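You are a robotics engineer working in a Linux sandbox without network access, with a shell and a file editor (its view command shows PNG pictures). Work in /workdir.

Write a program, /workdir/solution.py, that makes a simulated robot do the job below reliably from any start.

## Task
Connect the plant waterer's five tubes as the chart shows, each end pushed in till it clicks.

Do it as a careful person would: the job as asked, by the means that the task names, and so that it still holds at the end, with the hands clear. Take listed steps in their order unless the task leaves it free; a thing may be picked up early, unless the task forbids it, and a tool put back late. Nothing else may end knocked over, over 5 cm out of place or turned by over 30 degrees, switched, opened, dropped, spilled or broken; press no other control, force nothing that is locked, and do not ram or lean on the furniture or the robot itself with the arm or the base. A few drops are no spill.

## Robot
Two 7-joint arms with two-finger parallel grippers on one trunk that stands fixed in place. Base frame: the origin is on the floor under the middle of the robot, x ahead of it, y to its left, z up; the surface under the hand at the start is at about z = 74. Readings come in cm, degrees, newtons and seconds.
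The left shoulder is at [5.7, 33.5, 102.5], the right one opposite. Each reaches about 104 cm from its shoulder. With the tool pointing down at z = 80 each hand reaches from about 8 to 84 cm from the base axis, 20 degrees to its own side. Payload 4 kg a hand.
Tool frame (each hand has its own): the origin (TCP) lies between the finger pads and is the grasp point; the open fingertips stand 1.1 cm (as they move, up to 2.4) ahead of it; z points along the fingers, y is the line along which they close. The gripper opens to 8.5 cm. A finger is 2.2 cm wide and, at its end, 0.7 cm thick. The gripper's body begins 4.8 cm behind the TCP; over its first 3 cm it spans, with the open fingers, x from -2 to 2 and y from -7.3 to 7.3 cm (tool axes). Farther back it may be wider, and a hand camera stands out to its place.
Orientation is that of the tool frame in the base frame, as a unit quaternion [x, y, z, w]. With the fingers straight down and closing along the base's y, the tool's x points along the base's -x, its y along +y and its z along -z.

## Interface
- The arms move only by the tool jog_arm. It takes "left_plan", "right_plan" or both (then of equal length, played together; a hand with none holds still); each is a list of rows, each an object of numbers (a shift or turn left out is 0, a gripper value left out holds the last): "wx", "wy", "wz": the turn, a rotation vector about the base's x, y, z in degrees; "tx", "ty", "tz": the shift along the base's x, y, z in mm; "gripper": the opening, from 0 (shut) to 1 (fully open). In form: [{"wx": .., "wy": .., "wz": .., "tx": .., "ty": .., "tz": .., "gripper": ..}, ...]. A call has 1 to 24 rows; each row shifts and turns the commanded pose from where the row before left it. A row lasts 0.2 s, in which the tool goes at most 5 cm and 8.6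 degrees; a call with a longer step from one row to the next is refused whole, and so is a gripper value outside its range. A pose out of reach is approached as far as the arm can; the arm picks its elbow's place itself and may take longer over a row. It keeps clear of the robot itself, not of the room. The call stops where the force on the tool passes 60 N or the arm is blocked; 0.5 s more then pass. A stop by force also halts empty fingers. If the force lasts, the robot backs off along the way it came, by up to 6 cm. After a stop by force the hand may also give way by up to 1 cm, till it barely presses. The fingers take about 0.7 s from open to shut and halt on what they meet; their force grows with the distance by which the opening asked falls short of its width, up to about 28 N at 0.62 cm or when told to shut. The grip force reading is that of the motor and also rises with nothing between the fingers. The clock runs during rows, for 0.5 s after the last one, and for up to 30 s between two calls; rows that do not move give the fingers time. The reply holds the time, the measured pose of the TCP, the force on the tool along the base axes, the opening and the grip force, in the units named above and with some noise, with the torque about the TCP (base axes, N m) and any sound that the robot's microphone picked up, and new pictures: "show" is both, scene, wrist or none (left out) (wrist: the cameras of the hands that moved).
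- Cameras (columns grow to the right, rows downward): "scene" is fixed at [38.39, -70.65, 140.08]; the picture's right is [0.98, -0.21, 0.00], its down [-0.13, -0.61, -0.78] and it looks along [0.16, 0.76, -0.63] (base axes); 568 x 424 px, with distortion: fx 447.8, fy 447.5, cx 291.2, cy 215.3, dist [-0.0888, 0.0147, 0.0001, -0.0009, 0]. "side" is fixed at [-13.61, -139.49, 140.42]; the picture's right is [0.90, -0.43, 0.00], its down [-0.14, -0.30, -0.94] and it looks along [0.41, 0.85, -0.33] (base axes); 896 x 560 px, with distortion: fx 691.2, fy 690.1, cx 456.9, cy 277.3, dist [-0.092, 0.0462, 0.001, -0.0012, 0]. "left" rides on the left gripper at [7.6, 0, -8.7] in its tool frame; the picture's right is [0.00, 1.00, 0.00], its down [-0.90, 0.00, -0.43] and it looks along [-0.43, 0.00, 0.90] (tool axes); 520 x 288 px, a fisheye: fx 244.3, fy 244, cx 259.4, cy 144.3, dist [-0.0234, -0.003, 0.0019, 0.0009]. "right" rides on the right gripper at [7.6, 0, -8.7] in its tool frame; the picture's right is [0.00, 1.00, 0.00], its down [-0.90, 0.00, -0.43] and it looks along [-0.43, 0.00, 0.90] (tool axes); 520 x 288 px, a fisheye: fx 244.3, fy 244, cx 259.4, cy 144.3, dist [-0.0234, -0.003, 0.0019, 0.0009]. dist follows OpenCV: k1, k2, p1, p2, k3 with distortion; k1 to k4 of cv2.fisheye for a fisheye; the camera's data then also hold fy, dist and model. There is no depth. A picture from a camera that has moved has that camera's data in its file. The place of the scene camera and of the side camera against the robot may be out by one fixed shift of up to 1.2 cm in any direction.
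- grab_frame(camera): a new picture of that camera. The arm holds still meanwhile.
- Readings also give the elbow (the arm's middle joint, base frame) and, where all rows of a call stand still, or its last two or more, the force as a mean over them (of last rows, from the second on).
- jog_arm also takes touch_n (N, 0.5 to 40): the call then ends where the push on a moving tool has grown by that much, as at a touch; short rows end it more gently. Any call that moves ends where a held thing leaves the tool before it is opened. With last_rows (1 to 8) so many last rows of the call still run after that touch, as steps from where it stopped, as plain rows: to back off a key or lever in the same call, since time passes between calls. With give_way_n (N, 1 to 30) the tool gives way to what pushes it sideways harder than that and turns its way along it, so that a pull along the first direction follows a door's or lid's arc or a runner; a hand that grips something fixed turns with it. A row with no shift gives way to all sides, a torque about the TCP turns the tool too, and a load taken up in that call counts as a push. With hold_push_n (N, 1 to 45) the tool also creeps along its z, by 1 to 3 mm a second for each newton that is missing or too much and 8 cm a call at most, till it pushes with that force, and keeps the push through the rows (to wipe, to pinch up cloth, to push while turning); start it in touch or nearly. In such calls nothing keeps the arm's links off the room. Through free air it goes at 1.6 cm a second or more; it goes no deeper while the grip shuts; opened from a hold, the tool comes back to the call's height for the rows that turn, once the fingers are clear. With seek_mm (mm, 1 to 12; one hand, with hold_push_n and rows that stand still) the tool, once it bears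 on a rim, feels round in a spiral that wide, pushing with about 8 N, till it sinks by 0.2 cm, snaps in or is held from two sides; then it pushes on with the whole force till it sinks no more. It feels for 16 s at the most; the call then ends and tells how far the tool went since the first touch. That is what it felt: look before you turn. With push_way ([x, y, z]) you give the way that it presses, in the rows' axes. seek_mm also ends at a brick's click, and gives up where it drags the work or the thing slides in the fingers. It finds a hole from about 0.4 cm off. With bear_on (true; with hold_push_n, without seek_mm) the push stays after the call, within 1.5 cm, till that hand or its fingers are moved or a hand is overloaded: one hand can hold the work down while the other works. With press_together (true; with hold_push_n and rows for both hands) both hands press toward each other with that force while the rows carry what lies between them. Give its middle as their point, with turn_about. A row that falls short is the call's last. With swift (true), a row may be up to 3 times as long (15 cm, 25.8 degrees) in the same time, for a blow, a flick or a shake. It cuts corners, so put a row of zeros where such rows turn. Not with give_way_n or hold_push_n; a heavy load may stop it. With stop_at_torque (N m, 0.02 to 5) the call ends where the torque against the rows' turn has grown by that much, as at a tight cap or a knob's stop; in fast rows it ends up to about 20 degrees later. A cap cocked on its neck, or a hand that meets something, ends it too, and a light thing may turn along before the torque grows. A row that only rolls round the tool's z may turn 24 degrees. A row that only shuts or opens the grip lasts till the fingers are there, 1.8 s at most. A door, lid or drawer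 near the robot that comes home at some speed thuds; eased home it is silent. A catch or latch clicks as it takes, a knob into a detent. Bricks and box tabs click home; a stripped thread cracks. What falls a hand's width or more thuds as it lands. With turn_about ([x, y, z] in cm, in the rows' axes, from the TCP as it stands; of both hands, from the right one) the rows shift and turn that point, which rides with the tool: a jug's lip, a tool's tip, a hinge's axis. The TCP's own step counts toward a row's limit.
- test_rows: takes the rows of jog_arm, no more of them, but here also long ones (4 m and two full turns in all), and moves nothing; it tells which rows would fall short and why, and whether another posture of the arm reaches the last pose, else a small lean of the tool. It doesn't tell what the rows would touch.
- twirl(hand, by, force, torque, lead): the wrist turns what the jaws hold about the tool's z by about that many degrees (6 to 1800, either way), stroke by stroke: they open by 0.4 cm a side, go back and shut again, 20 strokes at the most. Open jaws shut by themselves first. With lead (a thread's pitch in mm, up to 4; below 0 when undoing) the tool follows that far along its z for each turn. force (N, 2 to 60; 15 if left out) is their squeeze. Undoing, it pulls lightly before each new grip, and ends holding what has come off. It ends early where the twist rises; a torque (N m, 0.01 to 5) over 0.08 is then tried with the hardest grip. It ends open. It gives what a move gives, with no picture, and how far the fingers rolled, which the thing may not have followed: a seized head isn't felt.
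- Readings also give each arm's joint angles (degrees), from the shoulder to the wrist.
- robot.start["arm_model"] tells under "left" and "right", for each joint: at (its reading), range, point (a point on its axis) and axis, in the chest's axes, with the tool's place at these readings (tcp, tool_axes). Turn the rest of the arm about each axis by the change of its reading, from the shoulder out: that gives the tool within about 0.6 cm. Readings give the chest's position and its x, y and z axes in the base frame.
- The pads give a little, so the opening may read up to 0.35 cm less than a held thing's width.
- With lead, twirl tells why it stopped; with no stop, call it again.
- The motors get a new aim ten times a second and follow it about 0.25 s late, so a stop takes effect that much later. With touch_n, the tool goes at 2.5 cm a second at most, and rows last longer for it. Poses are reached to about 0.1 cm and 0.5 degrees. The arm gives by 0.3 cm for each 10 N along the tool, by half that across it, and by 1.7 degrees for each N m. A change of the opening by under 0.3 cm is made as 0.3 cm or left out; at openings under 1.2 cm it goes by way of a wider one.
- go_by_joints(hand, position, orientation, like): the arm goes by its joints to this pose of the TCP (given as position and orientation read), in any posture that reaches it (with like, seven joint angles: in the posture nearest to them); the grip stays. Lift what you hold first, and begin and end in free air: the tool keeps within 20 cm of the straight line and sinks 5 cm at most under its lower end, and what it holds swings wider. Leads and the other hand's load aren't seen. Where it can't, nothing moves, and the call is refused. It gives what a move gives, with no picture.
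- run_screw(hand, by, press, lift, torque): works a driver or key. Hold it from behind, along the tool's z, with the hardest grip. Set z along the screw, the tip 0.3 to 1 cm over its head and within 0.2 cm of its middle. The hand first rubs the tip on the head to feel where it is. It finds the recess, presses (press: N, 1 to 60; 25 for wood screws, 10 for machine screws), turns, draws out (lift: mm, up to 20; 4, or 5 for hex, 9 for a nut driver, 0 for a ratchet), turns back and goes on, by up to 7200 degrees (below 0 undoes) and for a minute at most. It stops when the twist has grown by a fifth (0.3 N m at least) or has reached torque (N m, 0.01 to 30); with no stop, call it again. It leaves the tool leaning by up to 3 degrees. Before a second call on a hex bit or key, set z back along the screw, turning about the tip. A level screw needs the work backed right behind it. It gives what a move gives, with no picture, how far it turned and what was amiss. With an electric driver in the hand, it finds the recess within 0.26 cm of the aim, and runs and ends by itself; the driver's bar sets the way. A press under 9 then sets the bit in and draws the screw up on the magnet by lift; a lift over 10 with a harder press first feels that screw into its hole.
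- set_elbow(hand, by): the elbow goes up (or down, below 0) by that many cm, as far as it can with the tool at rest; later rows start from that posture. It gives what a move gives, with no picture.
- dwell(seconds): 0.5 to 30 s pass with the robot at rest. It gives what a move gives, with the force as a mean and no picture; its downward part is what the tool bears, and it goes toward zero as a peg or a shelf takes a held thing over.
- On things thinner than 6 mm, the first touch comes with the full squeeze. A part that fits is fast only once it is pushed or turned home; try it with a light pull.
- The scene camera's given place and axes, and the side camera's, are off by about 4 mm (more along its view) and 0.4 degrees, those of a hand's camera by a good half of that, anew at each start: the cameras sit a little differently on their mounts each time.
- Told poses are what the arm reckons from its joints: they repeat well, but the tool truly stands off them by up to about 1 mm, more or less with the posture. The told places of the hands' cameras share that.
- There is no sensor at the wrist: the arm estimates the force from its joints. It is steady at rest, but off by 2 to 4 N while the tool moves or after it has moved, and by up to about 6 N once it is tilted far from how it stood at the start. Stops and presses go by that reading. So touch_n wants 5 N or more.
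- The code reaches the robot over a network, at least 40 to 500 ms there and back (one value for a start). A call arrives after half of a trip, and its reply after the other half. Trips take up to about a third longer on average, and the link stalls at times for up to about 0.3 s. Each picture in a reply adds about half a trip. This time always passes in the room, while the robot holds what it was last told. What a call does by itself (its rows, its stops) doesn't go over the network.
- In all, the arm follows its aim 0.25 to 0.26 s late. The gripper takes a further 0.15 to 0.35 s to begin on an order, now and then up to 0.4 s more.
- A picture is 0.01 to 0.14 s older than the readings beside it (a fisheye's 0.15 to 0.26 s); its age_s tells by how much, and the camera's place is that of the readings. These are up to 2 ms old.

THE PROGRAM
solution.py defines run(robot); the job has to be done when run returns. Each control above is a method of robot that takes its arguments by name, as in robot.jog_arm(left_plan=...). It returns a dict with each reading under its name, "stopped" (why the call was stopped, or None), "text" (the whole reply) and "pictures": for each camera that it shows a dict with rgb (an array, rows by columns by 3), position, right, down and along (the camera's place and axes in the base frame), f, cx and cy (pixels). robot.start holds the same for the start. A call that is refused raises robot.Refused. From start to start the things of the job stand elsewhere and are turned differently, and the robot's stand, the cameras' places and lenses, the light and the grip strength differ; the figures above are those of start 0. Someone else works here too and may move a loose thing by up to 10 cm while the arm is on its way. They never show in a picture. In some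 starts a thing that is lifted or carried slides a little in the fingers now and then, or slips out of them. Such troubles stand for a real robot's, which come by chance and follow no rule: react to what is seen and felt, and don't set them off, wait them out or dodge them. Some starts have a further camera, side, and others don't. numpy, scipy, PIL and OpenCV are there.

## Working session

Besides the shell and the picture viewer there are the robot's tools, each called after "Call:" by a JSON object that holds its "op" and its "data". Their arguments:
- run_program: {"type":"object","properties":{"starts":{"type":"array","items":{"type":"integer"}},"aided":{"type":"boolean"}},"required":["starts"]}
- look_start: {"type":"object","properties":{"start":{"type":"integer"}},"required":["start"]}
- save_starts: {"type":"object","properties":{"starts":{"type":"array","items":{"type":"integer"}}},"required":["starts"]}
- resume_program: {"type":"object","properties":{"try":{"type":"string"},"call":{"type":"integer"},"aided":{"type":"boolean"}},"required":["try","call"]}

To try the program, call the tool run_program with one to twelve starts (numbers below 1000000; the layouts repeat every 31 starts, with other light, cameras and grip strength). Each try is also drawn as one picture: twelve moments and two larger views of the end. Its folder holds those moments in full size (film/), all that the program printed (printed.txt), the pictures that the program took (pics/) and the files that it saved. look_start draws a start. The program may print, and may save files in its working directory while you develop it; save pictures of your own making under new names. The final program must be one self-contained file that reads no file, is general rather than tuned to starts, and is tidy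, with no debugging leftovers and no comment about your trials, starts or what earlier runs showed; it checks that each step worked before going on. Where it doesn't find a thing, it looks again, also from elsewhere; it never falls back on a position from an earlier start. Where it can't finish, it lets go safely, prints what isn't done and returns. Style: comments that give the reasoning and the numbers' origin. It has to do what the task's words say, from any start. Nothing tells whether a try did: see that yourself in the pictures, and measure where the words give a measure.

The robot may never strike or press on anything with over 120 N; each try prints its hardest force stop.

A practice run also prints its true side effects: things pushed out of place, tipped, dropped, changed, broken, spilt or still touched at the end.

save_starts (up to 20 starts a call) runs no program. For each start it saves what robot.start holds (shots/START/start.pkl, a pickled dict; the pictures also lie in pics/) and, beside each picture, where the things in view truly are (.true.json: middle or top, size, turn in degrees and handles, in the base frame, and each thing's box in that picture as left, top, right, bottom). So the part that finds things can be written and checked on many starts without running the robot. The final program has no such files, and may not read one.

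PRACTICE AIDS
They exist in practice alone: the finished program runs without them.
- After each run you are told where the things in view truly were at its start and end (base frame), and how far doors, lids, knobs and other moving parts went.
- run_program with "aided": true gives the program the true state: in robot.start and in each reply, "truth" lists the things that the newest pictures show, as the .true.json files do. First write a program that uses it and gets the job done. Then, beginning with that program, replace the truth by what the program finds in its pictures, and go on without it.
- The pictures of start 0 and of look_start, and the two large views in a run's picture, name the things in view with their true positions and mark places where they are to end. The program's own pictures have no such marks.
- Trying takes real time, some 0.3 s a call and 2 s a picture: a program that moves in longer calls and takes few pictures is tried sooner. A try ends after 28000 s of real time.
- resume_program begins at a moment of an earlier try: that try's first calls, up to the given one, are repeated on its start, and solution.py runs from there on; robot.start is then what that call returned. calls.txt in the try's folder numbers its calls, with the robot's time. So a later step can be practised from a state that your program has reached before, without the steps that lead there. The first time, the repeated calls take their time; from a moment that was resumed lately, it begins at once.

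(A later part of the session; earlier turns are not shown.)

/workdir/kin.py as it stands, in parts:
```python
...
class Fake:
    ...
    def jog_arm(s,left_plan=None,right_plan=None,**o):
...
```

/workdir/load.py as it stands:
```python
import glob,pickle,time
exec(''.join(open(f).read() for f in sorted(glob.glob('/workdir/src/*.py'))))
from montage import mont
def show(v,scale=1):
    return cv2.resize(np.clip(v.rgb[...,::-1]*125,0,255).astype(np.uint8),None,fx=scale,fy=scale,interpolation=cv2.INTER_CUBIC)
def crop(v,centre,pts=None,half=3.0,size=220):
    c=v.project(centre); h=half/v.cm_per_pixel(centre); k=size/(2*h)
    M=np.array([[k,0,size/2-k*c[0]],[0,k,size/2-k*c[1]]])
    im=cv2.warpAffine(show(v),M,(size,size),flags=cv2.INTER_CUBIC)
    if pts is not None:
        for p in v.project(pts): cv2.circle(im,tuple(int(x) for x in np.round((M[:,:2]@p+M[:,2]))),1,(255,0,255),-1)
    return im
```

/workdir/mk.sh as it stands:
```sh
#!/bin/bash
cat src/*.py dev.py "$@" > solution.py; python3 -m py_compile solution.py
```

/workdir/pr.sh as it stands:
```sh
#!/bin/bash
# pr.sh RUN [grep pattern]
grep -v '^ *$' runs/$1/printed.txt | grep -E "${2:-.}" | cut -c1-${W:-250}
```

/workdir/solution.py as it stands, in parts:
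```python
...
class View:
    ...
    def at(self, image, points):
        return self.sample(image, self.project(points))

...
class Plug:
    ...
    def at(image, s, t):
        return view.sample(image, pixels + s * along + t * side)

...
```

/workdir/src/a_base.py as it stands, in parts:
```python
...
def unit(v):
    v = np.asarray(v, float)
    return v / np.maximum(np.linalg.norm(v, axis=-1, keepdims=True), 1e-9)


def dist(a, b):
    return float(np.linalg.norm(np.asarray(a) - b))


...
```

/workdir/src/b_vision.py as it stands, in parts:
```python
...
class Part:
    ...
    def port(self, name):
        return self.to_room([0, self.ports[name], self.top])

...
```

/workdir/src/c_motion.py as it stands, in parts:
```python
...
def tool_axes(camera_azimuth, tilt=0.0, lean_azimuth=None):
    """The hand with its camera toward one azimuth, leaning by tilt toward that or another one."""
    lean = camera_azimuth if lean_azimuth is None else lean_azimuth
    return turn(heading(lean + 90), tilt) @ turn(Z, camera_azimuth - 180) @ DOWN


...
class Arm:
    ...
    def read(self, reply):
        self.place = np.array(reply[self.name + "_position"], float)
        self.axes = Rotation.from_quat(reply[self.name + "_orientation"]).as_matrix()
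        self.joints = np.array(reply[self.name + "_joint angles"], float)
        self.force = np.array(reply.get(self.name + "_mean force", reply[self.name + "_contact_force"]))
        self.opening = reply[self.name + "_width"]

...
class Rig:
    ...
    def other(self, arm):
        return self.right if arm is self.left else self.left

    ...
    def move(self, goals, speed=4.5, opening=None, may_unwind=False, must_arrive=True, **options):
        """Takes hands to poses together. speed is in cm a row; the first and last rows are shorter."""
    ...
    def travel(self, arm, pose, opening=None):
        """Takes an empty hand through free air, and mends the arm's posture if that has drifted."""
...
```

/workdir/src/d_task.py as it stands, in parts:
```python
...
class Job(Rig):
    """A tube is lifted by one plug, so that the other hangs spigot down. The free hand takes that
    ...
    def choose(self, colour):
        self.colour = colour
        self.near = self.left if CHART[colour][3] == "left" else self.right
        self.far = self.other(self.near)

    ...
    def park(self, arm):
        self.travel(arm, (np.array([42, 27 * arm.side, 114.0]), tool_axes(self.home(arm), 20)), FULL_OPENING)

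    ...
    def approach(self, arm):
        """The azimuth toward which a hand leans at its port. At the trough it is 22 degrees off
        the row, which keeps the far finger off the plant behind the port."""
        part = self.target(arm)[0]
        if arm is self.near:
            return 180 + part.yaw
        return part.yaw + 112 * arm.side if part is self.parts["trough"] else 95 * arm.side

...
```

View /workdir/tmp/b.png

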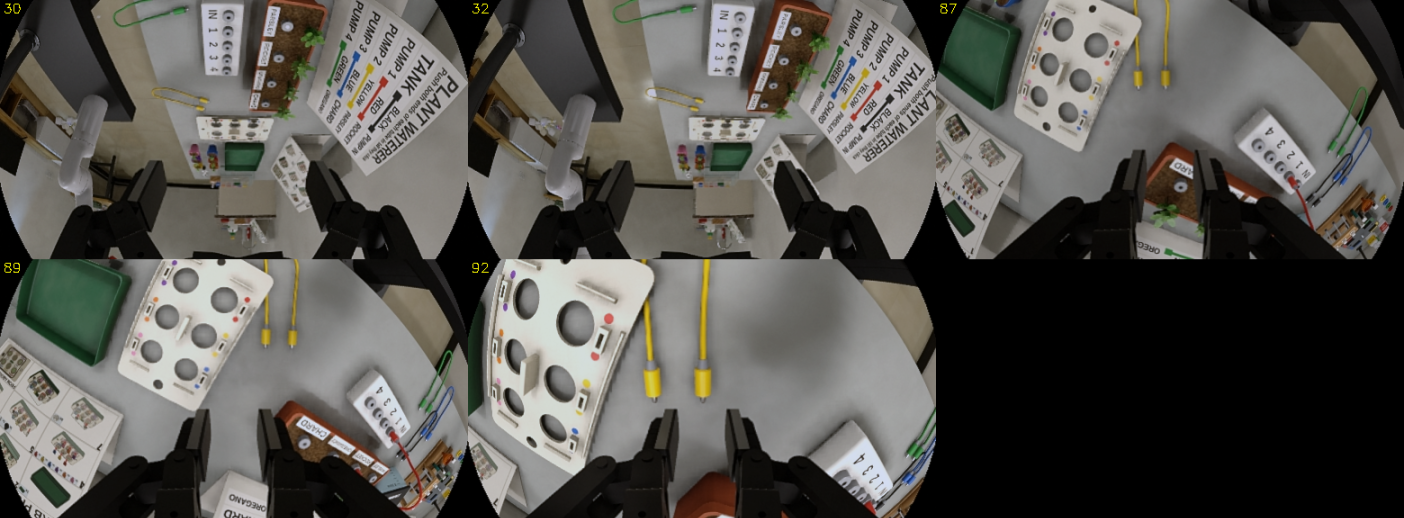

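```bash
cd /workdir && cat > t36.py <<'EOF'
# first pushes: true tilt at hover, depth, click
import sys,re,pickle,glob,numpy as np
from scipy.spatial.transform import Rotation
np.set_printoptions(precision=2,suppress=True,linewidth=200)
rows=[]
for d in sys.argv[1:]:
    log=pickle.load(open(d+'/log.pkl','rb')); txt=open(d+'/printed.txt').read()
    for m in re.finditer(r'\[(\d+) \d+s\] pushed (\w+) \((.*?)\) \[(.*?)\] \[(.*?)\] (\S+) (\d) \[(.*?)\]',txt):
        i=int(m[1]); a=m[2]
        def near(r):
            p=np.array(r[a+'_position']); return min((t for t in r['truth'] if 'connector' in t['name']),key=lambda t:np.linalg.norm(t['centre']-p))
        t0,t1=near(log[i-1][2]),near(log[i][2])
        rows.append((d[9:],i,a[0],t0['name'][:3],m[3],np.array(m[4].split(),float),int(m[7]),t0['tilt'],t1['tilt'],t0['centre'][2]>83.6 if t0['name'][:3]!='bla' else t0['centre'][2]>85,np.array(m[8].split(),float),t0))
first=[r for r in rows if r[4]=='0, 0']
print(len(first),'clicked',sum(r[6] for r in first))
for ok in (1,0): print(ok,'tilts',sorted(r[7] for r in first if r[6]==ok))
for r in rows:
    if not(r[4]=='0, 0' and r[6]): print(*r[:11])
print(rows[0][11])
EOF
python3 t36.py runs/017* | cut -c1-150 | grep -v '^start98 [0-9][0-9][0-9]'
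```

```text
115 clicked 101
1 tilts [0, 0, 0, 0, 0, 0, 0, 0, 0, 0, 0, 0, 0, 0, 0, 0, 0, 0, 0, 0, 0, 0, 0, 0, 0, 0, 0, 0, 0, 0, 0, 0, 0, 0, 0, 0, 1, 1, 1, 1, 1, 1, 1, 1, 1, 1, 1, 
0 tilts [0, 0, 0, 0, 0, 1, 1, 1, 1, 2, 4, 8, 9, 28]
start100 382 r blu 0, 0 [ 0.02  0.11 -0.51] 0 1 1 True [ 0.32 -0.11  1.82]
start100 384 r blu 0.3, 0 [-0.12 -0.13 -0.85] 1 2 2 False [ 0.26 -0.12  1.82]
start101 291 l blu 0, 0 [-0.08  0.09 -0.02] 0 0 1 False [ 0.05 -0.03  2.12]
start101 293 l blu 0.3, 0 [-0.08  0.09 -0.89] 1 2 1 False [0.13 0.04 2.1 ]
start112 74 r red 0, 0 [-0.11  0.09  0.09] 0 1 1 False [ 0.2  -0.04  2.18]
start112 76 r red 0.3, 0 [-0.09  0.08 -0.78] 1 1 1 False [ 0.23 -0.01  2.19]
start121 113 r red 0, 0 [ 0.16  0.06 -0.59] 0 0 6 False [0.05 0.07 2.1 ]
start121 115 r red 0.3, 0 [-0.5   0.16 -0.95] 1 6 5 False [0.   0.07 2.05]
start121 329 r blu 0, 0 [ 0.09  0.18 -0.59] 0 2 5 True [ 0.15 -0.01  2.17]
start121 331 r blu 0.3, 0 [-0.14 -0.12 -1.19] 1 2 0 False [ 0.04 -0.03  2.02]
start94 362 r bla 0, 0 [ 0.18  0.07 -0.58] 0 0 6 False [ 0.12 -0.05  2.09]
start94 364 r bla 0.3, 0 [-0.35  0.06 -1.05] 1 2 2 False [ 0.06 -0.03  2.04]
start96 216 l gre 0, 0 [ 0.06  0.06 -0.11] 0 0 3 False [ 0.07 -0.    2.02]
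start96 218 l gre 0.3, 0 [-0.21 -0.09 -0.11] 0 2 7 False [0.03 0.03 1.93]
start96 220 l gre -0.3, 0 [ 0.21  0.09 -0.56] 0 7 6 False [ 0.06 -0.05  1.97]
start96 222 l gre 0, 0.25 [ 0.19  0.08 -0.55] 0 8 7 False [ 0.08 -0.02  1.97]
start96 224 l gre 0, -0.25 [ 0.14  0.08 -0.61] 0 7 7 False [0.06 0.04 1.9 ]
start96 226 l gre 0.55, 0 [-0.57  0.06 -0.59] 0 7 7 False [ 0.08 -0.01  1.91]
start96 228 l gre -0.55, 0 [ 0.32 -0.02 -0.54] 0 8 9 False [ 0.04 -0.04  1.89]
start96 262 l gre 0, 0 [ 0.19  0.03 -0.17] 0 1 6 False [-0.01 -0.03  1.99]
start96 264 l gre 0.3, 0 [-0.45 -0.14 -0.14] 0 6 10 False [ 0.01 -0.05  2.01]
start96 266 l gre -0.3, 0 [ 0.32  0.08 -0.36] 0 10 10 False [0.03 0.01 1.97]
start96 268 l gre 0, 0.25 [ 0.29  0.08 -0.48] 0 10 10 False [-0.02 -0.06  1.98]
start96 270 l gre 0, -0.25 [ 0.18  0.08 -0.49] 0 10 10 False [-0.02  0.01  1.98]
start96 272 l gre 0.55, 0 [-0.32  0.05 -0.55] 0 9 8 False [-0.07 -0.05  1.94]
start96 274 l gre -0.55, 0 [ 0.89 -0.01 -0.59] 0 11 33 False [-0.21  0.01  1.87]
start98 76 l red 0, 0 [ 0.02  0.04 -0.09] 0 1 1 True [ 0.27 -0.02  1.5 ]
start98 78 l red 0.3, 0 [-0.06  0.21 -0.08] 0 1 2 True [ 0.29 -0.03  1.5 ]
start98 80 l red -0.3, 0 [ 0.12 -0.35 -0.34] 0 1 1 True [ 0.29 -0.01  1.55]
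start98 82 l red 0, 0.25 [-0.1  -0.15 -0.32] 0 1 2 True [ 0.29 -0.02  1.58]
start98 84 l red 0, -0.25 [-0.07  0.05 -0.31] 0 1 2 True [ 0.27 -0.06  1.49]
start98 86 l red 0.55, 0 [-0.06  0.56 -0.53] 0 2 2 True [ 0.23 -0.04  1.48]
start98 88 l red -0.55, 0 [ 0.33 -0.28 -0.46] 0 2 2 False [ 0.25 -0.06  1.56]
{'name': 'yellow tube connector', 'centre': [49.2, 8.1, 81.9], 'size': [1.4, 1.4, 4.2], 'yaw': -145.0, 'tilt': 1, 'foot_top_z': [79.8, 84.0]}
```

```bash
cd /workdir && cat > t37.py <<'EOF'
import sys,re,pickle,glob,numpy as np
from scipy.spatial.transform import Rotation
np.set_printoptions(precision=2,suppress=True,linewidth=200)
R={}
for d in sys.argv[1:]:
    log=pickle.load(open(d+'/log.pkl','rb')); txt=open(d+'/printed.txt').read()
    for m in re.finditer(r'\[(\d+) \d+s\] pushed (\w+) \((0, 0)\) \[(.*?)\] \[(.*?)\] (\S+) (\d) \[(.*?)\]',txt):
        i=int(m[1]); a=m[2]
        def near(r):
            p=np.array(r[a+'_position']); return min((t for t in r['truth'] if 'connector' in t['name']),key=lambda t:np.linalg.norm(t['centre']-p))
        def tip(r): return np.array(r[a+'_position'])+Rotation.from_quat(r[a+'_orientation']).apply([1.39,0,3.74])
        r0,r1=log[i-1][2],log[i][2]; post=np.array(m[4].split(),float); pre=post-(tip(r1)-tip(r0))
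        az=Rotation.from_quat(r0[a+'_orientation']).apply([1,0,0]); role='near' if az[0]<-0.6 else 'far'
        row=int(re.search(r'row (\d+)',r1['stopped'])[1]) if r1['stopped'] else 99
        t0,t1=near(r0),near(r1)
        R.setdefault((role,a),[]).append(np.r_[pre,post,int(m[7]),t0['tilt'],t1['tilt'],row,np.array(t1['centre'][:2])-t0['centre'][:2],r1['time_s']-r0['time_s']])
for k,v in R.items():
    v=np.array(v); ok=v[:,6]>0
    print(k,len(v),'ok',ok.sum()); print('  mean',v[ok].mean(0)); print('  sd  ',v[ok].std(0))
    for r in v[~ok]: print('  fail',r)
EOF
python3 t37.py runs/017*
```

```text
('near', 'right') 31 ok 28
  mean [-0.02  0.02  0.42  0.02  0.05 -0.94  1.    1.04  1.07 16.89  0.01  0.02  3.57]
  sd   [ 0.05  0.04  0.05  0.06  0.03  0.05  0.    1.27  1.19 15.81  0.07  0.06  0.19]
  fail [ 0.01 -0.    0.36 -0.11  0.09  0.09  0.    1.    1.    9.   -0.1   0.1   2.5 ]
  fail [-0.01  0.04  0.42  0.16  0.06 -0.59  0.    0.    6.   13.    0.1   0.    3.3 ]
  fail [-0.04 -0.01  0.38  0.18  0.07 -0.58  0.    0.    6.   14.    0.1   0.    3.5 ]
('far', 'left') 34 ok 31
  mean [ 0.   -0.    0.41  0.05 -0.03 -0.94  1.    0.87  0.71 24.81  0.03 -0.02  3.56]
  sd   [ 0.05  0.04  0.04  0.05  0.08  0.05  0.    0.79  0.77 28.56  0.07  0.08  0.2 ]
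  fail [ 0.05 -0.01  0.51  0.02  0.04 -0.09  0.    1.    1.   10.    0.    0.1   2.7 ]
  fail [-0.03  0.01  0.39  0.09 -0.23 -0.62  0.    4.    6.   14.    0.1  -0.3   3.4 ]
  fail [ 0.07 -0.01  0.42  0.02 -0.11 -0.51  0.    8.    9.   13.   -0.1  -0.1   3.3 ]
('near', 'left') 25 ok 22
  mean [-0.04 -0.02  0.4   0.01  0.01 -0.92  1.    0.64  0.86 13.86  0.03  0.03  3.5 ]
  sd   [0.03 0.05 0.04 0.05 0.05 0.05 0.   0.64 0.62 0.34 0.08 0.05 0.15]
  fail [ 0.03  0.03  0.41 -0.08  0.09 -0.02  0.    0.    1.   10.   -0.1   0.    2.7 ]
  fail [-0.01 -0.02  0.38  0.06  0.06 -0.11  0.    0.    3.   11.    0.1   0.1   2.9 ]
  fail [-0.   -0.03  0.41  0.19  0.03 -0.17  0.    1.    6.   12.    0.2   0.    2.9 ]
('far', 'right') 25 ok 20
  mean [-0.01 -0.01  0.41 -0.01  0.02 -0.95  1.    0.65  0.95 13.8  -0.02  0.03  3.45]
  sd   [0.03 0.04 0.04 0.05 0.04 0.05 0.   0.57 0.86 0.4  0.07 0.07 0.23]
  fail [ 0.    0.03  0.46  0.02  0.11 -0.51  0.    1.    1.   12.    0.    0.1   3.1 ]
  fail [ 0.02  0.05  0.41  0.09  0.18 -0.59  0.    2.    5.   13.    0.    0.1   3.2 ]
  fail [-0.09  0.03  0.42  0.    0.19 -0.48  0.    0.    5.   13.    0.1   0.1   3.2 ]
  fail [ 0.02  0.05  0.39  0.13  0.12 -0.09  0.    9.   17.   11.    0.1   0.1   2.9 ]
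  fail [-0.01  0.08  0.39  0.05  0.06  0.02  0.   28.   30.   10.    0.    0.    2.7 ]
```

```bash
cd /workdir && cat > t38.py <<'EOF'
import sys,re,pickle,glob,numpy as np
from scipy.spatial.transform import Rotation
np.set_printoptions(precision=2,suppress=True,linewidth=200)
R={}
for d in sys.argv[1:]:
    log=pickle.load(open(d+'/log.pkl','rb')); txt=open(d+'/printed.txt').read()
    P=[(int(m[1]),m[2],m[3],np.array(m[4].split(),float),int(m[7])) for m in re.finditer(r'\[(\d+) \d+s\] pushed (\w+) \((.*?)\) \[(.*?)\] \[(.*?)\] (\S+) (\d) \[(.*?)\]',txt)]
    ports=[(int(m[1]),np.array(m[2].split(),float),float(m[3]),float(m[4])) for m in re.finditer(r'\[(\d+) \d+s\] port \[.*?\] \[(.*?)\] (\S+) slide (\S+)',txt)]
    for n,(i,a,sh,post,ok) in enumerate(P):
        if sh!='0, 0': continue
        def near(r,p=None):
            p=np.array(r[a+'_position']) if p is None else p; return min((t for t in r['truth'] if 'connector' in t['name']),key=lambda t:np.linalg.norm(t['centre']-p))
        j=next((q[0] for q in P[n:] if q[1]==a and q[4]),None)
        if j is None: continue
        r0=log[i-1][2]; c0=np.array(near(r0)['centre']); c1=np.array(near(log[min(j+4,len(log)-1)][2],np.array(near(log[j][2])['centre']))['centre'])
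        if np.linalg.norm((c0-c1)[:2])>1: continue
        A=Rotation.from_quat(r0[a+'_orientation']).as_matrix(); b=A[:,0]*[1,1,0]; b/=np.linalg.norm(b); F=np.column_stack([b,np.cross([0,0,1],b),[0,0,1]])
        pe=min((p for p in ports if i-40<p[0]<i),key=lambda p:np.linalg.norm(p[1][:2]-c1[:2])+0.001*(i-p[0]))
        role='near' if b[0]<-0.8 else 'far'
        e=(c0-c1)@F; pe_=(pe[1]-c1+[0,0,1.1])@F
        R.setdefault(role,[]).append((ok,np.r_[e,pe_,(e-pe_)[:2],pe[2],pe[3],near(r0)['tilt']],d[9:],i,near(r0)['name'][:3]))
for k,v in R.items():
    a=np.array([r[1] for r in v if r[0]]); print(k,len(v),' hover err(back,side,z) port err(3) hold err(2) share slide tilt'); print(' mean',a.mean(0)); print(' sd  ',a.std(0)); print(' min ',a.min(0)); print(' max ',a.max(0))
    for r in v:
        if not r[0]: print(' fail',*r[1:])
EOF
python3 t38.py runs/017*
```

```text
near 56  hover err(back,side,z) port err(3) hold err(2) share slide tilt
 mean [ 0.03  0.02  1.35  0.07  0.03 -0.08 -0.04 -0.01  0.81 -0.02  0.86]
 sd   [0.08 0.05 0.08 0.07 0.07 0.05 0.09 0.07 0.03 0.07 1.06]
 min  [-0.1  -0.1   1.2  -0.17 -0.08 -0.23 -0.22 -0.16  0.68 -0.15  0.  ]
 max  [0.2  0.1  1.5  0.22 0.16 0.06 0.21 0.1  0.88 0.17 6.  ]
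 fail [-0.2  -0.    1.3  -0.02  0.04 -0.14 -0.18 -0.04  0.84 -0.04  0.  ] start101 291 blu
 fail [-0.09  0.11  1.2   0.05  0.06  0.02 -0.15  0.05  0.8   0.07  1.  ] start112 74 red
 fail [-0.5   0.1   1.3  -0.31  0.22 -0.27 -0.19 -0.12  0.82  0.08  0.  ] start121 113 red
 fail [-0.4   0.    1.3  -0.29  0.02 -0.02 -0.11 -0.02  0.78 -0.15  0.  ] start94 362 bla
 fail [ 0.    0.    1.4   0.12 -0.06 -0.11 -0.12  0.06  0.84 -0.13  0.  ] start96 216 gre
 fail [-0.1   0.    1.3   0.01 -0.   -0.1  -0.11  0.    0.81 -0.1   1.  ] start96 262 gre
far 56  hover err(back,side,z) port err(3) hold err(2) share slide tilt
 mean [ 0.03  0.01  1.36  0.07  0.01 -0.13 -0.04 -0.01  0.93 -0.04  0.78]
 sd   [0.08 0.07 0.07 0.1  0.06 0.05 0.12 0.06 0.05 0.06 0.72]
 min  [-0.11 -0.13  1.2  -0.15 -0.13 -0.24 -0.26 -0.1   0.81 -0.3   0.  ]
 max  [ 0.32  0.22  1.5   0.25  0.15 -0.    0.41  0.19  1.    0.12  4.  ]
 fail [-0.09 -0.04  1.2  -0.28 -0.15 -0.3   0.19  0.11  0.84  0.01  1.  ] start100 382 blu
 fail [-0.26  0.11  1.4  -0.07  0.05 -0.1  -0.19  0.06  0.91 -0.01  2.  ] start121 329 blu
 fail [ 0.14 -0.4   1.6  -0.13 -0.44 -0.05  0.27  0.04  0.95 -0.33  1.  ] start98 76 red
 fail [ 0.23 -0.44  1.4  -0.13 -0.46 -0.03  0.36  0.02  0.94  0.03  4.  ] start98 105 red
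 fail [ 0.27 -0.13  1.5  -0.01 -0.11 -0.08  0.28 -0.02  0.9   0.02  8.  ] start98 132 red
```

```bash
cd /workdir && grep -l seek_mm *.py runs/*/solution.py tmp/*.py 2>/dev/null | head; grep -h -n "seek_mm\|hold_push" e*.py tmp/*.py | head; grep -h -i "felt\|spiral\|seek" runs/00[3-9]*/printed.txt runs/01[0-4]*/printed.txt | cut -c1-400 | head -12; ls runs/017_start96; cat e8.py
```

```text
t23.py
runs/009_start2/solution.py
runs/010_start0/solution.py
runs/010_start14/solution.py
runs/010_start2/solution.py
runs/010_start6/solution.py
runs/011_start0/solution.py
runs/011_start14/solution.py
runs/011_start2/solution.py
runs/011_start5/solution.py
seek 165.4 [ 0.09 -0.02 -0.69] [0.6 0.6 1. ] 1.39 ["left joints allow a turn about the tool's z of: [110.0, -290.0]", 'the left tool went since the first touch: [-0.21, -0.42, -0.58]', 'stopped in row 4 (left hand): it sank and bears again, or is held from two sides; the commanded pose is now the measured one']
calls.txt
film
film.png
log.pkl
pics
printed.txt
solution.py
_init=Job.__init__
def _i(s,r): _init(s,r); s.todo=['blue']; s.choose('blue')
Job.__init__=_i
```

```bash
cd /workdir && cat t23.py | head -20; grep -n -B6 -A10 seek_mm runs/011_start0/solution.py | head -50; for r in runs/009* runs/010* runs/011*; do grep -H -i "since the first touch" $r/printed.txt | sed 's/.*start/s/; s/"left joints[^"]*",//; s/"right joints[^"]*",//' | cut -c1-260; done | head -30
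```

```text
from load import *
import sys
np.set_printoptions(precision=2,suppress=True,linewidth=200)
for run in sys.argv[1:]:
  log=pickle.load(open(f'runs/{run}/log.pkl','rb')); last=-9
  for i,(n,k,r) in enumerate(log):
    if n=='jog_arm' and k.get('touch_n',0)>20:
        a='left' if 'left_plan' in k else 'right'
        def plug(r):
            p=np.array(r[a+'_position']); return min((t for t in r['truth'] if t['name'].endswith('connector')),key=lambda t:dist(t['centre'],p-2*Z))
        if 'seek_mm' in log[i-1][1]: continue
        b,e=plug(log[i-1][2]),plug(r); p0,p1=np.array(log[i-1][2][a+'_position']),np.array(r[a+'_position'])
        ax=Rotation.from_quat(r[a+'_orientation']).as_matrix(); back=unit(ax[:,0]*[1,1,0]); side=np.cross(Z,back)
        d=np.array(e['centre'])-b['centre']
        print(run,e['name'][:5],a[0],'z',b['centre'][2],e['centre'][2],'tilt',b['tilt'],e['tilt'],'plug moved back/side %.2f %.2f'%(d@back,d@side),'tcp %.2f %.2f'%((p1-p0)@back,(p1-p0)@side),r['stopped'][11:17],'SNAP'*('snap' in r['text']))
955-                if arm.force[2] - rest > 5:
956-                    self.jog({arm: [{"tz": 0.2 * (arm.force[2] - rest - 2)}] * 3 + [{}, {}]})
957-                    dbg('eased', arm.to_room(arm.held).tip - port, arm.force)
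958-            self.check_grips()
959-            if self.clicks > clicks:
960-                return
961:            self.jog({arm: [{}] * 4}, hold_push_n=12, seek_mm=6, push_way=[0, 0, -1])
962-            dbg('sought', arm.to_room(arm.held).tip - port, arm.force)
963-        raise Mishap("the plug didn't click")
964-
965-    def connect(self):
966-        while True:
967-            holders = [arm for arm in self.arms if arm.held]
968-            if not holders:
969-                self.pick_up(*self.next_tube())
970-            elif len(holders) == 1:
971-                self.take_hanging(self.other(holders[0]))
s2/printed.txt:seek 165.4 [ 0.09 -0.02 -0.69] [0.6 0.6 1. ] 1.39 [ 'the left tool went since the first touch: [-0.21, -0.42, -0.58]', 'stopped in row 4 (left hand): it sank and bears again, or is held from two sides; the commanded pose is now the measured one'
s0/printed.txt:   [73 133.8] jog_arm stopped: stopped in row 4 (left hand): it sank and bears again, or is held from two sides; the commanded pose is now the measured one | ['the left tool went since the first touch: [-0.91, -0.44, -1.3]']
s14/printed.txt:   [70 143.7] jog_arm stopped: None | ['the left tool went since the first touch: [-0.24, 0.38, -0.27]']
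s14/printed.txt:   [72 161.1] jog_arm stopped: None | ['the left tool went since the first touch: [0.54, 1.03, -0.02]']
s6/printed.txt:   [70 129.4] jog_arm stopped: None | ['the left tool went since the first touch: [-0.63, 0.12, -0.31]']
s6/printed.txt:   [72 149.5] jog_arm stopped: None | ['the left tool went since the first touch: [-0.67, 0.19, -0.01]']
s2/printed.txt:   [136 245.0] jog_arm stopped: None | ['the left tool went since the first touch: [-0.77, 0.03, 0.03]']
s2/printed.txt:   [138 262.2] jog_arm stopped: None | ['the left tool went since the first touch: [1.08, 0.19, 0.11]']
s2/printed.txt:   [140 282.0] jog_arm stopped: None | ['the left tool went since the first touch: [-0.14, -0.51, 0.11]']
s5/printed.txt:   [70 138.0] jog_arm stopped: stopped in row 4 (left hand): it sank and bears again, or is held from two sides; the commanded pose is now the measured one | ['the left tool went since the first touch: [-0.16, -0.27, -0.13]', 'heard: snap']
s5/printed.txt:   [269 541.5] jog_arm stopped: None | ['the right tool went since the first touch: [0.03, -0.63, -0.02]']
s5/printed.txt:   [271 561.5] jog_arm stopped: None | ['the right tool went since the first touch: [-0.67, 0.23, 0.03]']
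s5/printed.txt:   [273 575.9] jog_arm stopped: stopped in row 4 (right hand): it sank and bears again, or is held from two sides; the commanded pose is now the measured one | ['the right tool went since the first touch: [-0.04, -0.47, -0.19]', 'heard: snap']
s6/printed.txt:   [71 133.3] jog_arm stopped: None | ['the right tool went since the first touch: [0.14, -0.03, -0.02]']
s6/printed.txt:   [73 152.8] jog_arm stopped: None | ['the right tool went since the first touch: [-0.22, 0.25, 0.03]']
```

```bash
cd /workdir && cat > x1.py <<'EOF'
import numpy as np
from scipy.spatial.transform import Rotation
np.set_printoptions(precision=2,suppress=True,linewidth=200)
def run(robot):
    S={'r':robot.start}
    def tip(a): r=S['r']; return np.array(r[a+'_position'])+Rotation.from_quat(r[a+'_orientation']).apply([1.39,0,3.74])
    def plug(a):
        t=min((t for t in S['r']['truth'] if 'connector' in t['name']),key=lambda t:np.linalg.norm(t['centre']-tip(a))); return t['centre'],t['tilt']
    def jog(a,d,n,**k):
        S['r']=robot.jog_arm(**{a+'_plan':[dict(zip(('tx','ty','tz'),map(float,10*np.array(d)/n)))]*n},**k); return S['r']
    def rep(a,o,*w):
        r=S['r']; print(*w,(tip(a)-o)@F,'F',np.array(r[a+'_contact_force']),plug(a),(r['stopped'] or '')[11:17],'SNAP'*('snap' in r['text']),r['time_s'])
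    for a in ('left','right'):
        o=tip(a)-[0,0,0.4]; b=Rotation.from_quat(S['r'][a+'_orientation']).apply([1,0,0])*[1,1,0]; b/=np.linalg.norm(b); F=np.column_stack([b,np.cross([0,0,1],b),[0,0,1]])
        print(a,plug(a))
        for e in ((0,0),(0.15,0),(0.3,0),(0.45,0),(0.6,0),(-0.15,0),(-0.3,0),(-0.45,0),(0.1,0.25),(0.1,0.4),(0.1,-0.25),(0.1,-0.4)):
            jog(a,[0,0,o[2]+0.3-tip(a)[2]],2); jog(a,o+F@[*e,0.3]-tip(a),2)
            jog(a,[0,0,-0.08*18],18,touch_n=7); rep(a,o,'probe',e)
        jog(a,[0,0,o[2]+0.3-tip(a)[2]],2)
EOF
cp solution.py tmp/sol_017.py; cp x1.py solution.py
```

```text
(no output)
```

Call:
{"op": "resume_program", "data": {"try": "017_start96", "call": 215, "aided": true}}

```text
start 96: the program ran to its end; ended at 545 s after 74 calls; force stops 0; side effects: wt green tube a is still touched; wt green tube b is still touched; picture: runs/018_start96/film.png
truly, at the start (base frame, cm): blue tube middle [41.4, 34.6, 74.4]; blue tube connector middle [50.6, 32.0, 74.7], turned -118.0 degrees; blue tube connector middle [49.7, 30.4, 74.7], turned -105.0 degrees; black tube middle [35.9, 22.7, 75.9]; black tube connector middle [45.0, 25.0, 74.9], turned 134.0 degrees; black tube connector middle [44.7, 20.0, 74.7], turned 69.0 degrees; green tube middle [32.7, 15.0, 74.3]; green tube connector middle [42.3, 14.3, 74.7], turned -107.0 degrees; green tube connector middle [41.0, 10.1, 74.7], turned -107.0 degrees; red tube middle [37.9, -22.4, 74.4]; red tube connector middle [45.6, -16.5, 74.7], turned -66.0 degrees; red tube connector middle [47.4, -20.6, 74.7], turned -66.0 degrees; yellow tube middle [43.8, -29.5, 74.4]; yellow tube connector middle [53.3, -28.0, 74.7], turned -94.0 degrees; yellow tube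 connector middle [53.0, -32.4, 74.7], turned -94.0 degrees; herb trough middle [64.0, -8.9, 79.6], turned -91.0 degrees
truly, at the end (base frame, cm): blue tube middle [41.4, 34.6, 74.4]; blue tube connector middle [50.6, 32.0, 74.7], turned -118.0 degrees; blue tube connector middle [49.7, 30.4, 74.7], turned -105.0 degrees; black tube middle [35.9, 22.7, 75.9]; black tube connector middle [45.0, 25.0, 74.9], turned 134.0 degrees; black tube connector middle [44.7, 20.0, 74.7], turned 69.0 degrees; green tube middle [55.8, -10.8, 92.1]; green tube connector middle [62.0, -12.8, 84.3], turned 141.0 degrees; green tube connector middle [50.5, -9.5, 82.0], turned 119.0 degrees; red tube middle [55.7, -1.3, 90.7]; red tube connector middle [62.4, -4.8, 82.9], turned -178.0 degrees; red tube connector middle [50.3, 1.8, 80.7], turned -148.0 degrees; yellow tube middle [56.4, -0.4, 90.7]; yellow tube connector middle [50.4, -2.0, 80.7], turned 64.0 degrees; yellow tube connector middle [62.5, 3.4, 82.9], turned 41.0 degrees; herb trough middle [64.0, -8.9, 79.6], turned -91.0 degrees
left ([50.6, -9.8, 82.1], 0)
probe (0, 0) [ 0.01 -0.09 -0.04] F [0.1 5.2 1.6] ([50.6, -9.7, 81.6], 1) row 11  430.6
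probe (0.15, 0) [ 0.07 -0.1  -0.23] F [ 1.8  3.5 -0.9] ([50.6, -9.7, 81.4], 1) row 13  436.4
probe (0.3, 0) [ 0.12 -0.1  -0.26] F [ 2.9  3.9 -0.2] ([50.5, -9.7, 81.4], 2) row 14  441.6
probe (0.45, 0) [ 0.2  -0.09 -0.14] F [ 3.   2.8 -1. ] ([50.4, -9.7, 81.5], 3) row 10  446.3
probe (0.6, 0) [ 0.49 -0.03 -0.02] F [ 2.1  3.  -1.5] ([50.1, -9.7, 81.7], 5) row 13  451.4
probe (-0.15, 0) [-0.06  0.01 -0.02] F [ 1.3  2.5 -2.3] ([50.7, -9.8, 81.7], 4) row 10  455.9
probe (-0.3, 0) [-0.25 -0.    0.  ] F [ 1.2  2.3 -1. ] ([50.9, -9.8, 81.7], 4) row 10  460.5
probe (-0.45, 0) [-0.42  0.08  0.  ] F [ 0.8  3.2 -1.8] ([51.1, -9.8, 81.7], 4) row 12  465.3
probe (0.1, 0.25) [ 0.15  0.27 -0.01] F [ 1.5  3.  -1.6] ([50.5, -10.0, 81.7], 4) row 10  469.8
probe (0.1, 0.4) [0.06 0.43 0.  ] F [ 0.6  2.9 -1.1] ([50.6, -10.2, 81.7], 4) row 10  474.3
probe (0.1, -0.25) [ 0.14 -0.15 -0.27] F [ 0.8  3.5 -0.5] ([50.5, -9.6, 81.4], 2) row 15  479.7
probe (0.1, -0.4) [ 0.16 -0.16 -0.25] F [ 2.3  0.5 -0.8] ([50.5, -9.6, 81.4], 2) row 13  484.8
right ([62.4, -12.9, 84.3], 0)
probe (0, 0) [ 0.03 -0.07 -0.29] F [-0.4 -1.2  3.6] ([62.4, -12.9, 83.7], 2) row 12  490.6
probe (0.15, 0) [ 0.11 -0.04 -0.31] F [0.9 0.6 2.4] ([62.3, -13.0, 83.6], 1) row 13  495.7
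probe (0.3, 0) [ 0.22 -0.06 -0.32] F [ 1.8 -1.3  1.3] ([62.3, -13.1, 83.6], 3) row 14  501.0
probe (0.45, 0) [ 0.36 -0.07 -0.32] F [1.3 0.7 1.9] ([62.3, -13.2, 83.6], 6) row 13  506.2
probe (0.6, 0) [ 0.66 -0.05 -0.09] F [0.  0.9 1.6] ([62.1, -13.5, 83.9], 6) row 10  510.7
probe (-0.15, 0) [-0.16 -0.01 -0.1 ] F [ 2.  -0.5  2.1] ([62.5, -12.7, 83.9], 6) row 11  515.4
probe (-0.3, 0) [-0.29  0.02 -0.09] F [ 0.5 -0.3  1.2] ([62.6, -12.6, 83.9], 6) row 12  520.3
probe (-0.45, 0) [-0.37  0.06 -0.11] F [ 0.  -1.2  1.5] ([62.6, -12.6, 83.9], 6) row 11  525.0
probe (0.1, 0.25) [ 0.11  0.28 -0.09] F [ 0.6 -0.1  1. ] ([62.6, -13.1, 83.9], 6) row 12  529.9
probe (0.1, 0.4) [ 0.1   0.38 -0.06] F [ 0.9 -1.2  2.8] ([62.8, -13.1, 83.9], 6) row 10  534.4
probe (0.1, -0.25) [ 0.16 -0.23 -0.13] F [ 1.4 -1.2  2.8] ([62.2, -13.0, 83.8], 6) row 10  539.0
probe (0.1, -0.4) [ 0.13 -0.37 -0.1 ] F [ 1.9 -0.2  2. ] ([62.0, -12.9, 83.9], 6) row 11  543.6
```

```bash
cd /workdir && python3 - <<'EOF'
s=open('x1.py').read()
s=s[:s.index("        for e in ((0,0),(0.15")]+'''        def at(e): jog(a,[0,0,o[2]+0.3-tip(a)[2]],2); jog(a,o+F@[*e,0.3]-tip(a),2)
        at((-0.45,0)); rep(a,o,'over')
        for k in range(4): jog(a,[0,0,-0.3],2); rep(a,o,'load')
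        at((-0.3,0)); jog(a,[0,0,-0.2*14],14,touch_n=22); rep(a,o,'rim')
        for e in ((-0.2,0),(0.1,0),(-0.4,0)):
            at(e); jog(a,[0,0,-0.12*22],22,touch_n=22); rep(a,o,'push',e)
            if (tip(a)-o)[2]<-0.3: break
        if 'snap' in S['r']['text']: continue
        for d in ((0,0,-0.55),(0.25,0,0),(0.25,0,0),(-0.5,0,0),(-0.25,0,0),(-0.25,0,0),(0.5,0,0)):
            jog(a,F@d,3); rep(a,o,'rock',d)
            if 'snap' in S['r']['text']: break
'''
open('solution.py','w').write(s); open('x2.py','w').write(s)
EOF
```

```text
(no output)
```

Call:
{"op": "resume_program", "data": {"try": "017_start96", "call": 215, "aided": true}}

```text
start 96: the program ran to its end; ended at 476 s after 38 calls; force stops 0; side effects: wt green tube a is still touched; wt green tube b is still touched; picture: runs/019_start96/film.png
truly, at the start (base frame, cm): blue tube middle [41.4, 34.6, 74.4]; blue tube connector middle [50.6, 32.0, 74.7], turned -118.0 degrees; blue tube connector middle [49.7, 30.4, 74.7], turned -105.0 degrees; black tube middle [35.9, 22.7, 75.9]; black tube connector middle [45.0, 25.0, 74.9], turned 134.0 degrees; black tube connector middle [44.7, 20.0, 74.7], turned 69.0 degrees; green tube middle [32.7, 15.0, 74.3]; green tube connector middle [42.3, 14.3, 74.7], turned -107.0 degrees; green tube connector middle [41.0, 10.1, 74.7], turned -107.0 degrees; red tube middle [37.9, -22.4, 74.4]; red tube connector middle [45.6, -16.5, 74.7], turned -66.0 degrees; red tube connector middle [47.4, -20.6, 74.7], turned -66.0 degrees; yellow tube middle [43.8, -29.5, 74.4]; yellow tube connector middle [53.3, -28.0, 74.7], turned -94.0 degrees; yellow tube connector middle [53.0, -32.4, 74.7], turned -94.0 degrees;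 herb trough middle [64.0, -8.9, 79.6], turned -91.0 degrees
truly, at the end (base frame, cm): blue tube middle [41.4, 34.6, 74.4]; blue tube connector middle [50.6, 32.0, 74.7], turned -118.0 degrees; blue tube connector middle [49.7, 30.4, 74.7], turned -105.0 degrees; black tube middle [35.9, 22.7, 75.9]; black tube connector middle [45.0, 25.0, 74.9], turned 134.0 degrees; black tube connector middle [44.7, 20.0, 74.7], turned 69.0 degrees; green tube middle [57.1, -9.5, 91.2]; green tube connector middle [62.6, -12.6, 83.4], turned 140.0 degrees; green tube connector middle [50.9, -9.7, 81.3], turned 114.0 degrees; red tube middle [55.8, -1.2, 90.7]; red tube connector middle [62.6, -4.6, 82.9], turned -178.0 degrees; red tube connector middle [50.3, 1.7, 80.7], turned -147.0 degrees; yellow tube middle [56.4, -0.3, 90.7]; yellow tube connector middle [50.4, -2.0, 80.7], turned 64.0 degrees; yellow tube connector middle [62.6, 3.6, 82.9], turned 41.0 degrees; herb trough middle [64.1, -8.7, 79.6], turned -91.0 degrees
left ([50.6, -9.8, 82.1], 0)
over [-0.43  0.05  0.34] F [ 1.2  2.7 -1. ] ([51.1, -9.8, 82.0], 0)   427.8
load [-0.42  0.07  0.04] F [ 0.9  3.  -0.6] ([51.1, -9.8, 81.7], 0)   428.7
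load [-0.44  0.08  0.02] F [-0.2  4.1  4.6] ([51.1, -9.8, 81.7], 1)   429.7
load [-0.44  0.09  0.03] F [-1.3  5.2  9.1] ([51.1, -9.8, 81.7], 1)   430.6
load [-0.44  0.09  0.02] F [-2.4  6.4 13.4] ([51.1, -9.8, 81.7], 1)   431.6
rim [-0.79  0.08 -0.42] F [ 0.5  2.8 -1.5] ([51.4, -9.8, 81.7], 10) row 12  436.4
push (-0.2, 0) [-0.29 -0.11 -0.79] F [1.4 5.3 0.7] ([50.8, -9.6, 81.3], 9) row 20  443.9
rock (0, 0, -0.55) [-0.28 -0.11 -0.78] F [0.1 7.5 9.2] ([50.9, -9.7, 81.3], 9)   445.0
rock (0.25, 0, 0) [-0.28 -0.1  -0.79] F [3.4 6.4 8.2] ([50.8, -9.6, 81.3], 9)   446.2
rock (0.25, 0, 0) [-0.28 -0.11 -0.78] F [6.6 5.5 7.3] ([50.8, -9.6, 81.3], 9)   447.4
rock (-0.5, 0, 0) [-0.27 -0.1  -0.79] F [-2.1  8.7  9.5] ([50.9, -9.7, 81.3], 9)   448.5
rock (-0.25, 0, 0) [-0.26 -0.11 -0.79] F [-4.4  9.9 10.5] ([50.9, -9.7, 81.3], 9)   449.7
rock (-0.25, 0, 0) [-0.28 -0.11 -0.79] F [-7.9 11.  11.6] ([50.9, -9.7, 81.3], 10)   450.9
rock (0.5, 0, 0) [-0.28 -0.1  -0.79] F [0.3 7.4 9. ] ([50.9, -9.7, 81.3], 9)   452.0
right ([62.4, -12.9, 84.3], 0)
over [-0.46 -0.01  0.27] F [ 1.1 -1.5  0.8] ([62.6, -12.5, 84.2], 0)   453.9
load [-0.45 -0.03  0.02] F [ 0.9 -3.   1.1] ([62.5, -12.5, 83.9], 0)   454.9
load [-0.42  0.05 -0.04] F [-1.6 -2.2  5.7] ([62.6, -12.5, 83.9], 0)   455.9
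load [-0.43  0.05 -0.04] F [-3.1 -3.  10.8] ([62.6, -12.5, 83.9], 0)   456.9
load [-0.43  0.06 -0.04] F [-4.6 -3.8 15.7] ([62.6, -12.5, 83.9], 0)   457.8
rim [-0.66  0.16 -0.21] F [-1.  -1.6  1.3] ([62.7, -12.4, 83.9], 6) row 9   462.2
push (-0.2, 0) [-0.19 -0.03 -0.6 ] F [ 0.3 -0.6  2.7] ([62.4, -12.8, 83.4], 7) row 18  468.2
rock (0, 0, -0.55) [-0.19 -0.03 -0.6 ] F [-2.8 -2.1 10.5] ([62.4, -12.8, 83.4], 7)   469.4
rock (0.25, 0, 0) [-0.2  -0.03 -0.61] F [-0.8  0.8 10.8] ([62.4, -12.8, 83.4], 6)   470.5
rock (0.25, 0, 0) [-0.2  -0.03 -0.6 ] F [1.3 4.8 9.6] ([62.4, -12.8, 83.4], 6)   471.7
rock (-0.5, 0, 0) [-0.19 -0.03 -0.61] F [-1.2 -0.9 11.6] ([62.4, -12.8, 83.4], 6)   472.9
rock (-0.25, 0, 0) [-0.2  -0.03 -0.61] F [-3.8 -3.5 12.7] ([62.4, -12.8, 83.4], 7)   474.0
rock (-0.25, 0, 0) [-0.46  0.1  -0.64] F [-4.5 -6.6  9.6] ([62.6, -12.6, 83.4], 8)   475.2
rock (0.5, 0, 0) [-0.46  0.1  -0.65] F [-0.4 -0.4  7.6] ([62.6, -12.6, 83.4], 7)   476.4
```

```bash
cd /workdir && cat > x3.py <<'EOF'
def _ca(s):
    for col in ('red','yellow','green','blue','black'):
        s.choose(col)
        for arm in (s.near,s.far):
            s.park(s.other(arm))
            axes=tool_axes(s.approach(arm),35); p=s.port(arm)+0.2*Z-axes@[-1.1,0,2.37]
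            s.travel(arm,(p+18*Z,axes),0.001); s.move({arm:(p+1*Z,axes)},3); s.move({arm:(p-0.6*Z,axes)},0.5,must_arrive=False)
            rad=unit((p-arm.points[1])*[1,1,0]); F=np.column_stack([rad,np.cross(Z,rad),Z]); out=[]
            for d in ([0,0,0],[0,0,-0.8],[-0.3,0,0],[0.3,0,0],[0,0.3,0],[0,-0.3,0]):
                d=F@d*10/2; f0=arm.force.copy(); p0=arm.place.copy()
                s.jog({arm:[dict(tx=float(d[0]),ty=float(d[1]),tz=float(d[2]))]*2+[{}]*3}); out.append(np.r_[(arm.force-f0)@F,(arm.place-p0)@F])
            K=np.column_stack([(out[3][:3]-out[2][:3])/0.6,(out[4][:3]-out[5][:3])/0.6,-out[1][:3]/0.8])
            d=np.linalg.solve(K,Z); print(col,arm.name,'near' if arm is s.near else 'far','r',round(dist(p[:2],arm.points[1][:2])),'dF',out[1],'slope',d/-d[2],'Kdiag',np.diag(K),'slip',np.abs(np.array(out)[2:,3:5]).max().round(2),arm.joints.round())
            s.move({arm:(p+18*Z,axes)},3)
    return []
Job.connect_all=_ca
EOF
./mk.sh x3.py
```

```text
(no output)
```

Call:
{"op": "run_program", "data": {"starts": [101,97], "aided": true}}

```text
start 101: the program ran to its end; ended at 45 s after 22 calls; force stops 0; side effects: none; picture: runs/020_start101/film.png
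truly, at the start (base frame, cm): blue tube middle [44.6, 27.1, 74.4]; blue tube connector middle [54.1, 28.4, 74.7], turned -96.0 degrees; blue tube connector middle [53.7, 24.0, 74.7], turned -96.0 degrees; black tube middle [35.6, 20.4, 74.4]; black tube connector middle [45.2, 21.6, 74.7], turned -96.0 degrees; black tube connector middle [44.7, 17.3, 74.7], turned -96.0 degrees; green tube middle [33.7, 10.4, 74.4]; green tube connector middle [43.4, 11.2, 74.7], turned -99.0 degrees; green tube connector middle [42.7, 6.9, 74.7], turned -99.0 degrees; red tube middle [27.3, -27.0, 74.4]; red tube connector middle [35.4, -21.7, 74.7], turned -70.0 degrees; red tube connector middle [36.9, -25.9, 74.7], turned -70.0 degrees; yellow tube middle [26.5, -37.8, 74.4]; yellow tube connector middle [34.3, -32.0, 74.7], turned -67.0 degrees; yellow tube connector middle [36.1, -36.1, 74.7], turned -67.0 degrees; herb trough middle [54.6, -12.7, 79.6], turned -94.0 degrees
truly, at the end (base frame, cm): blue tube middle [44.6, 27.1, 74.4]; blue tube connector middle [54.1, 28.4, 74.7], turned -96.0 degrees; blue tube connector middle [53.7, 24.0, 74.7], turned -96.0 degrees; black tube middle [35.6, 20.4, 74.4]; black tube connector middle [45.2, 21.6, 74.7], turned -96.0 degrees; black tube connector middle [44.7, 17.3, 74.7], turned -96.0 degrees; green tube middle [33.7, 10.4, 74.4]; green tube connector middle [43.4, 11.2, 74.7], turned -99.0 degrees; green tube connector middle [42.7, 6.9, 74.7], turned -99.0 degrees; red tube middle [27.3, -27.0, 74.4]; red tube connector middle [35.4, -21.7, 74.7], turned -70.0 degrees; red tube connector middle [36.9, -25.9, 74.7], turned -70.0 degrees; yellow tube middle [26.5, -37.8, 74.4]; yellow tube connector middle [34.3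, -32.0, 74.7], turned -67.0 degrees; yellow tube connector middle [36.1, -36.1, 74.7], turned -67.0 degrees; drip pump middle [40.2, -6.4, 76.8], turned -92.0 degrees
                                                                                                                                                                                                                                                                                                                                                                                                                                                                                                                                                                                                                                                                                                                                                                                                                                                                                                                                                                                                                                                                                                                                                                                                                                                                                                                                                                                                                                                                                                                                                                                                                                                                                                                                                                                                                                                                                                                                                                                                                                                                                                                                                                                                                                                                                                                        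                                                                                                                                                                                                                                                 
real 63 sim 44.5 calls 22

start 97: the program ran to its end; ended at 52 s after 22 calls; force stops 0; side effects: none; picture: runs/020_start97/film.png
truly, at the start (base frame, cm): blue tube middle [46.2, 33.1, 74.5]; blue tube connector middle [54.5, 38.1, 74.7], turned -71.0 degrees; blue tube connector middle [55.8, 33.9, 74.7], turned -71.0 degrees; black tube middle [42.2, 28.2, 74.4]; black tube connector middle [51.6, 31.2, 74.7], turned -86.0 degrees; black tube connector middle [51.6, 25.5, 74.7], turned -92.0 degrees; green tube middle [36.5, 17.8, 74.4]; green tube connector middle [45.8, 20.7, 74.7], turned -86.0 degrees; green tube connector middle [46.1, 16.3, 74.7], turned -86.0 degrees; red tube middle [38.4, -15.4, 74.4]; red tube connector middle [45.7, -9.3, 74.7], turned -64.0 degrees; red tube connector middle [47.5, -12.3, 74.7], turned -58.0 degrees; yellow tube middle [38.2, -24.5, 74.6]; yellow tube connector middle [46.8, -21.1, 74.7], turned 119.0 degrees; yellow tube connector middle [47.2, -25.0, 74.8], turned 78.0 degrees; dip tube middle [55.2, 45.5, 79.9], turned 90.0 degrees
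truly, at the end (base frame, cm): blue tube middle [46.2, 33.1, 74.5]; blue tube connector middle [54.5, 38.1, 74.7], turned -71.0 degrees; blue tube connector middle [55.8, 33.9, 74.7], turned -71.0 degrees; black tube middle [42.2, 28.2, 74.4]; black tube connector middle [51.6, 31.2, 74.7], turned -86.0 degrees; black tube connector middle [51.6, 25.5, 74.7], turned -92.0 degrees; green tube middle [36.5, 17.8, 74.4]; green tube connector middle [45.8, 20.7, 74.7], turned -86.0 degrees; green tube connector middle [46.1, 16.3, 74.7], turned -86.0 degrees; red tube middle [38.4, -15.4, 74.4]; red tube connector middle [45.7, -9.3, 74.7], turned -64.0 degrees; red tube connector middle [47.5, -12.3, 74.7], turned -58.0 degrees; yellow tube middle [38.2, -24.5, 74.6]; yellow tube connector middle [46.8, -21.1, 74.7], turned 119.0 degrees; yellow tube connector middle [47.2, -25.0, 74.8], turned 78.0 degrees; drip pump middle [52.0, 3.7, 76.8], turned -86.0 degrees
                                                                                                                                                                                                                                                                                                                                                                                                                                                                                                                                                                                                                                                                                                                                                                                                                                                                                                                                                                                                                                                                                                                                                                                                                                                                                                                                                                                                                                                                           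                                                                                                                                                                                                                                                                                                                                                                                                                                                                                                                                                                                                                                                                                                                                                                                                                                                                                                                                                                                                                                                                                              
real 70 sim 51.5 calls 22
```

```bash
cd /workdir && for s in 101 97; do ./pr.sh 020_start$s | tail -n +7 | head -20; done
```

```text
[10 12s] trough 0.84 [ 52.7 -12.6  81.2] -3.0
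[10 12s] tank 0.64 [58.  13.5 84.6] -3.0
red right near r 45 dF [-5.58  1.12 14.47 -0.01  0.02 -0.04] slope [-0.53  0.06 -1.  ] Kdiag [-13.23 -12.18 -18.09] slip 0.05 [ 34.  47. -45. 126.  97.  64.  30.]
Traceback (most recent call last):
  File "solution.py", line 1350, in run
    try: _run(spy)
         ~~~~^^^^^
  File "solution.py", line 1302, in run
    left_out = job.connect_all()
  File "solution.py", line 1366, in _ca
    s.move({arm:(p+18*Z,axes)},3)
    ~~~~~~^^^^^^^^^^^^^^^^^^^^^^^
  File "solution.py", line 763, in move
    raise Mishap(f"the {arm.name} hand " + ("met something" if reply["stopped"] else "fell short"))
<run_path>.Mishap: the right hand fell short
.                                                                                                                                                                                                                                                         
real 63 sim 44.5 calls 22
red right near r 60 dF [-6.03 -0.06 10.93 -0.    0.01 -0.04] slope [-0.4  0.1 -1. ] Kdiag [-18.97  -6.86 -13.66] slip 0.02 [ 32.  52. -39. 102.  92.  55.  57.]
Traceback (most recent call last):
  File "solution.py", line 1350, in run
    try: _run(spy)
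         ~~~~^^^^^
  File "solution.py", line 1302, in run
    left_out = job.connect_all()
  File "solution.py", line 1366, in _ca
    s.move({arm:(p+18*Z,axes)},3)
    ~~~~~~^^^^^^^^^^^^^^^^^^^^^^^
  File "solution.py", line 763, in move
    raise Mishap(f"the {arm.name} hand " + ("met something" if reply["stopped"] else "fell short"))
<run_path>.Mishap: the right hand fell short
.                                                                                                                                                                                                                                                         
real 70 sim 51.5 calls 22
```

```bash
cd /workdir && sed -i 's/s.move({arm:(p+18\*Z,axes)},3)/s.move({arm:(p+18*Z,axes)},3,must_arrive=False)/' x3.py && ./mk.sh x3.py
```

```text
(no output)
```

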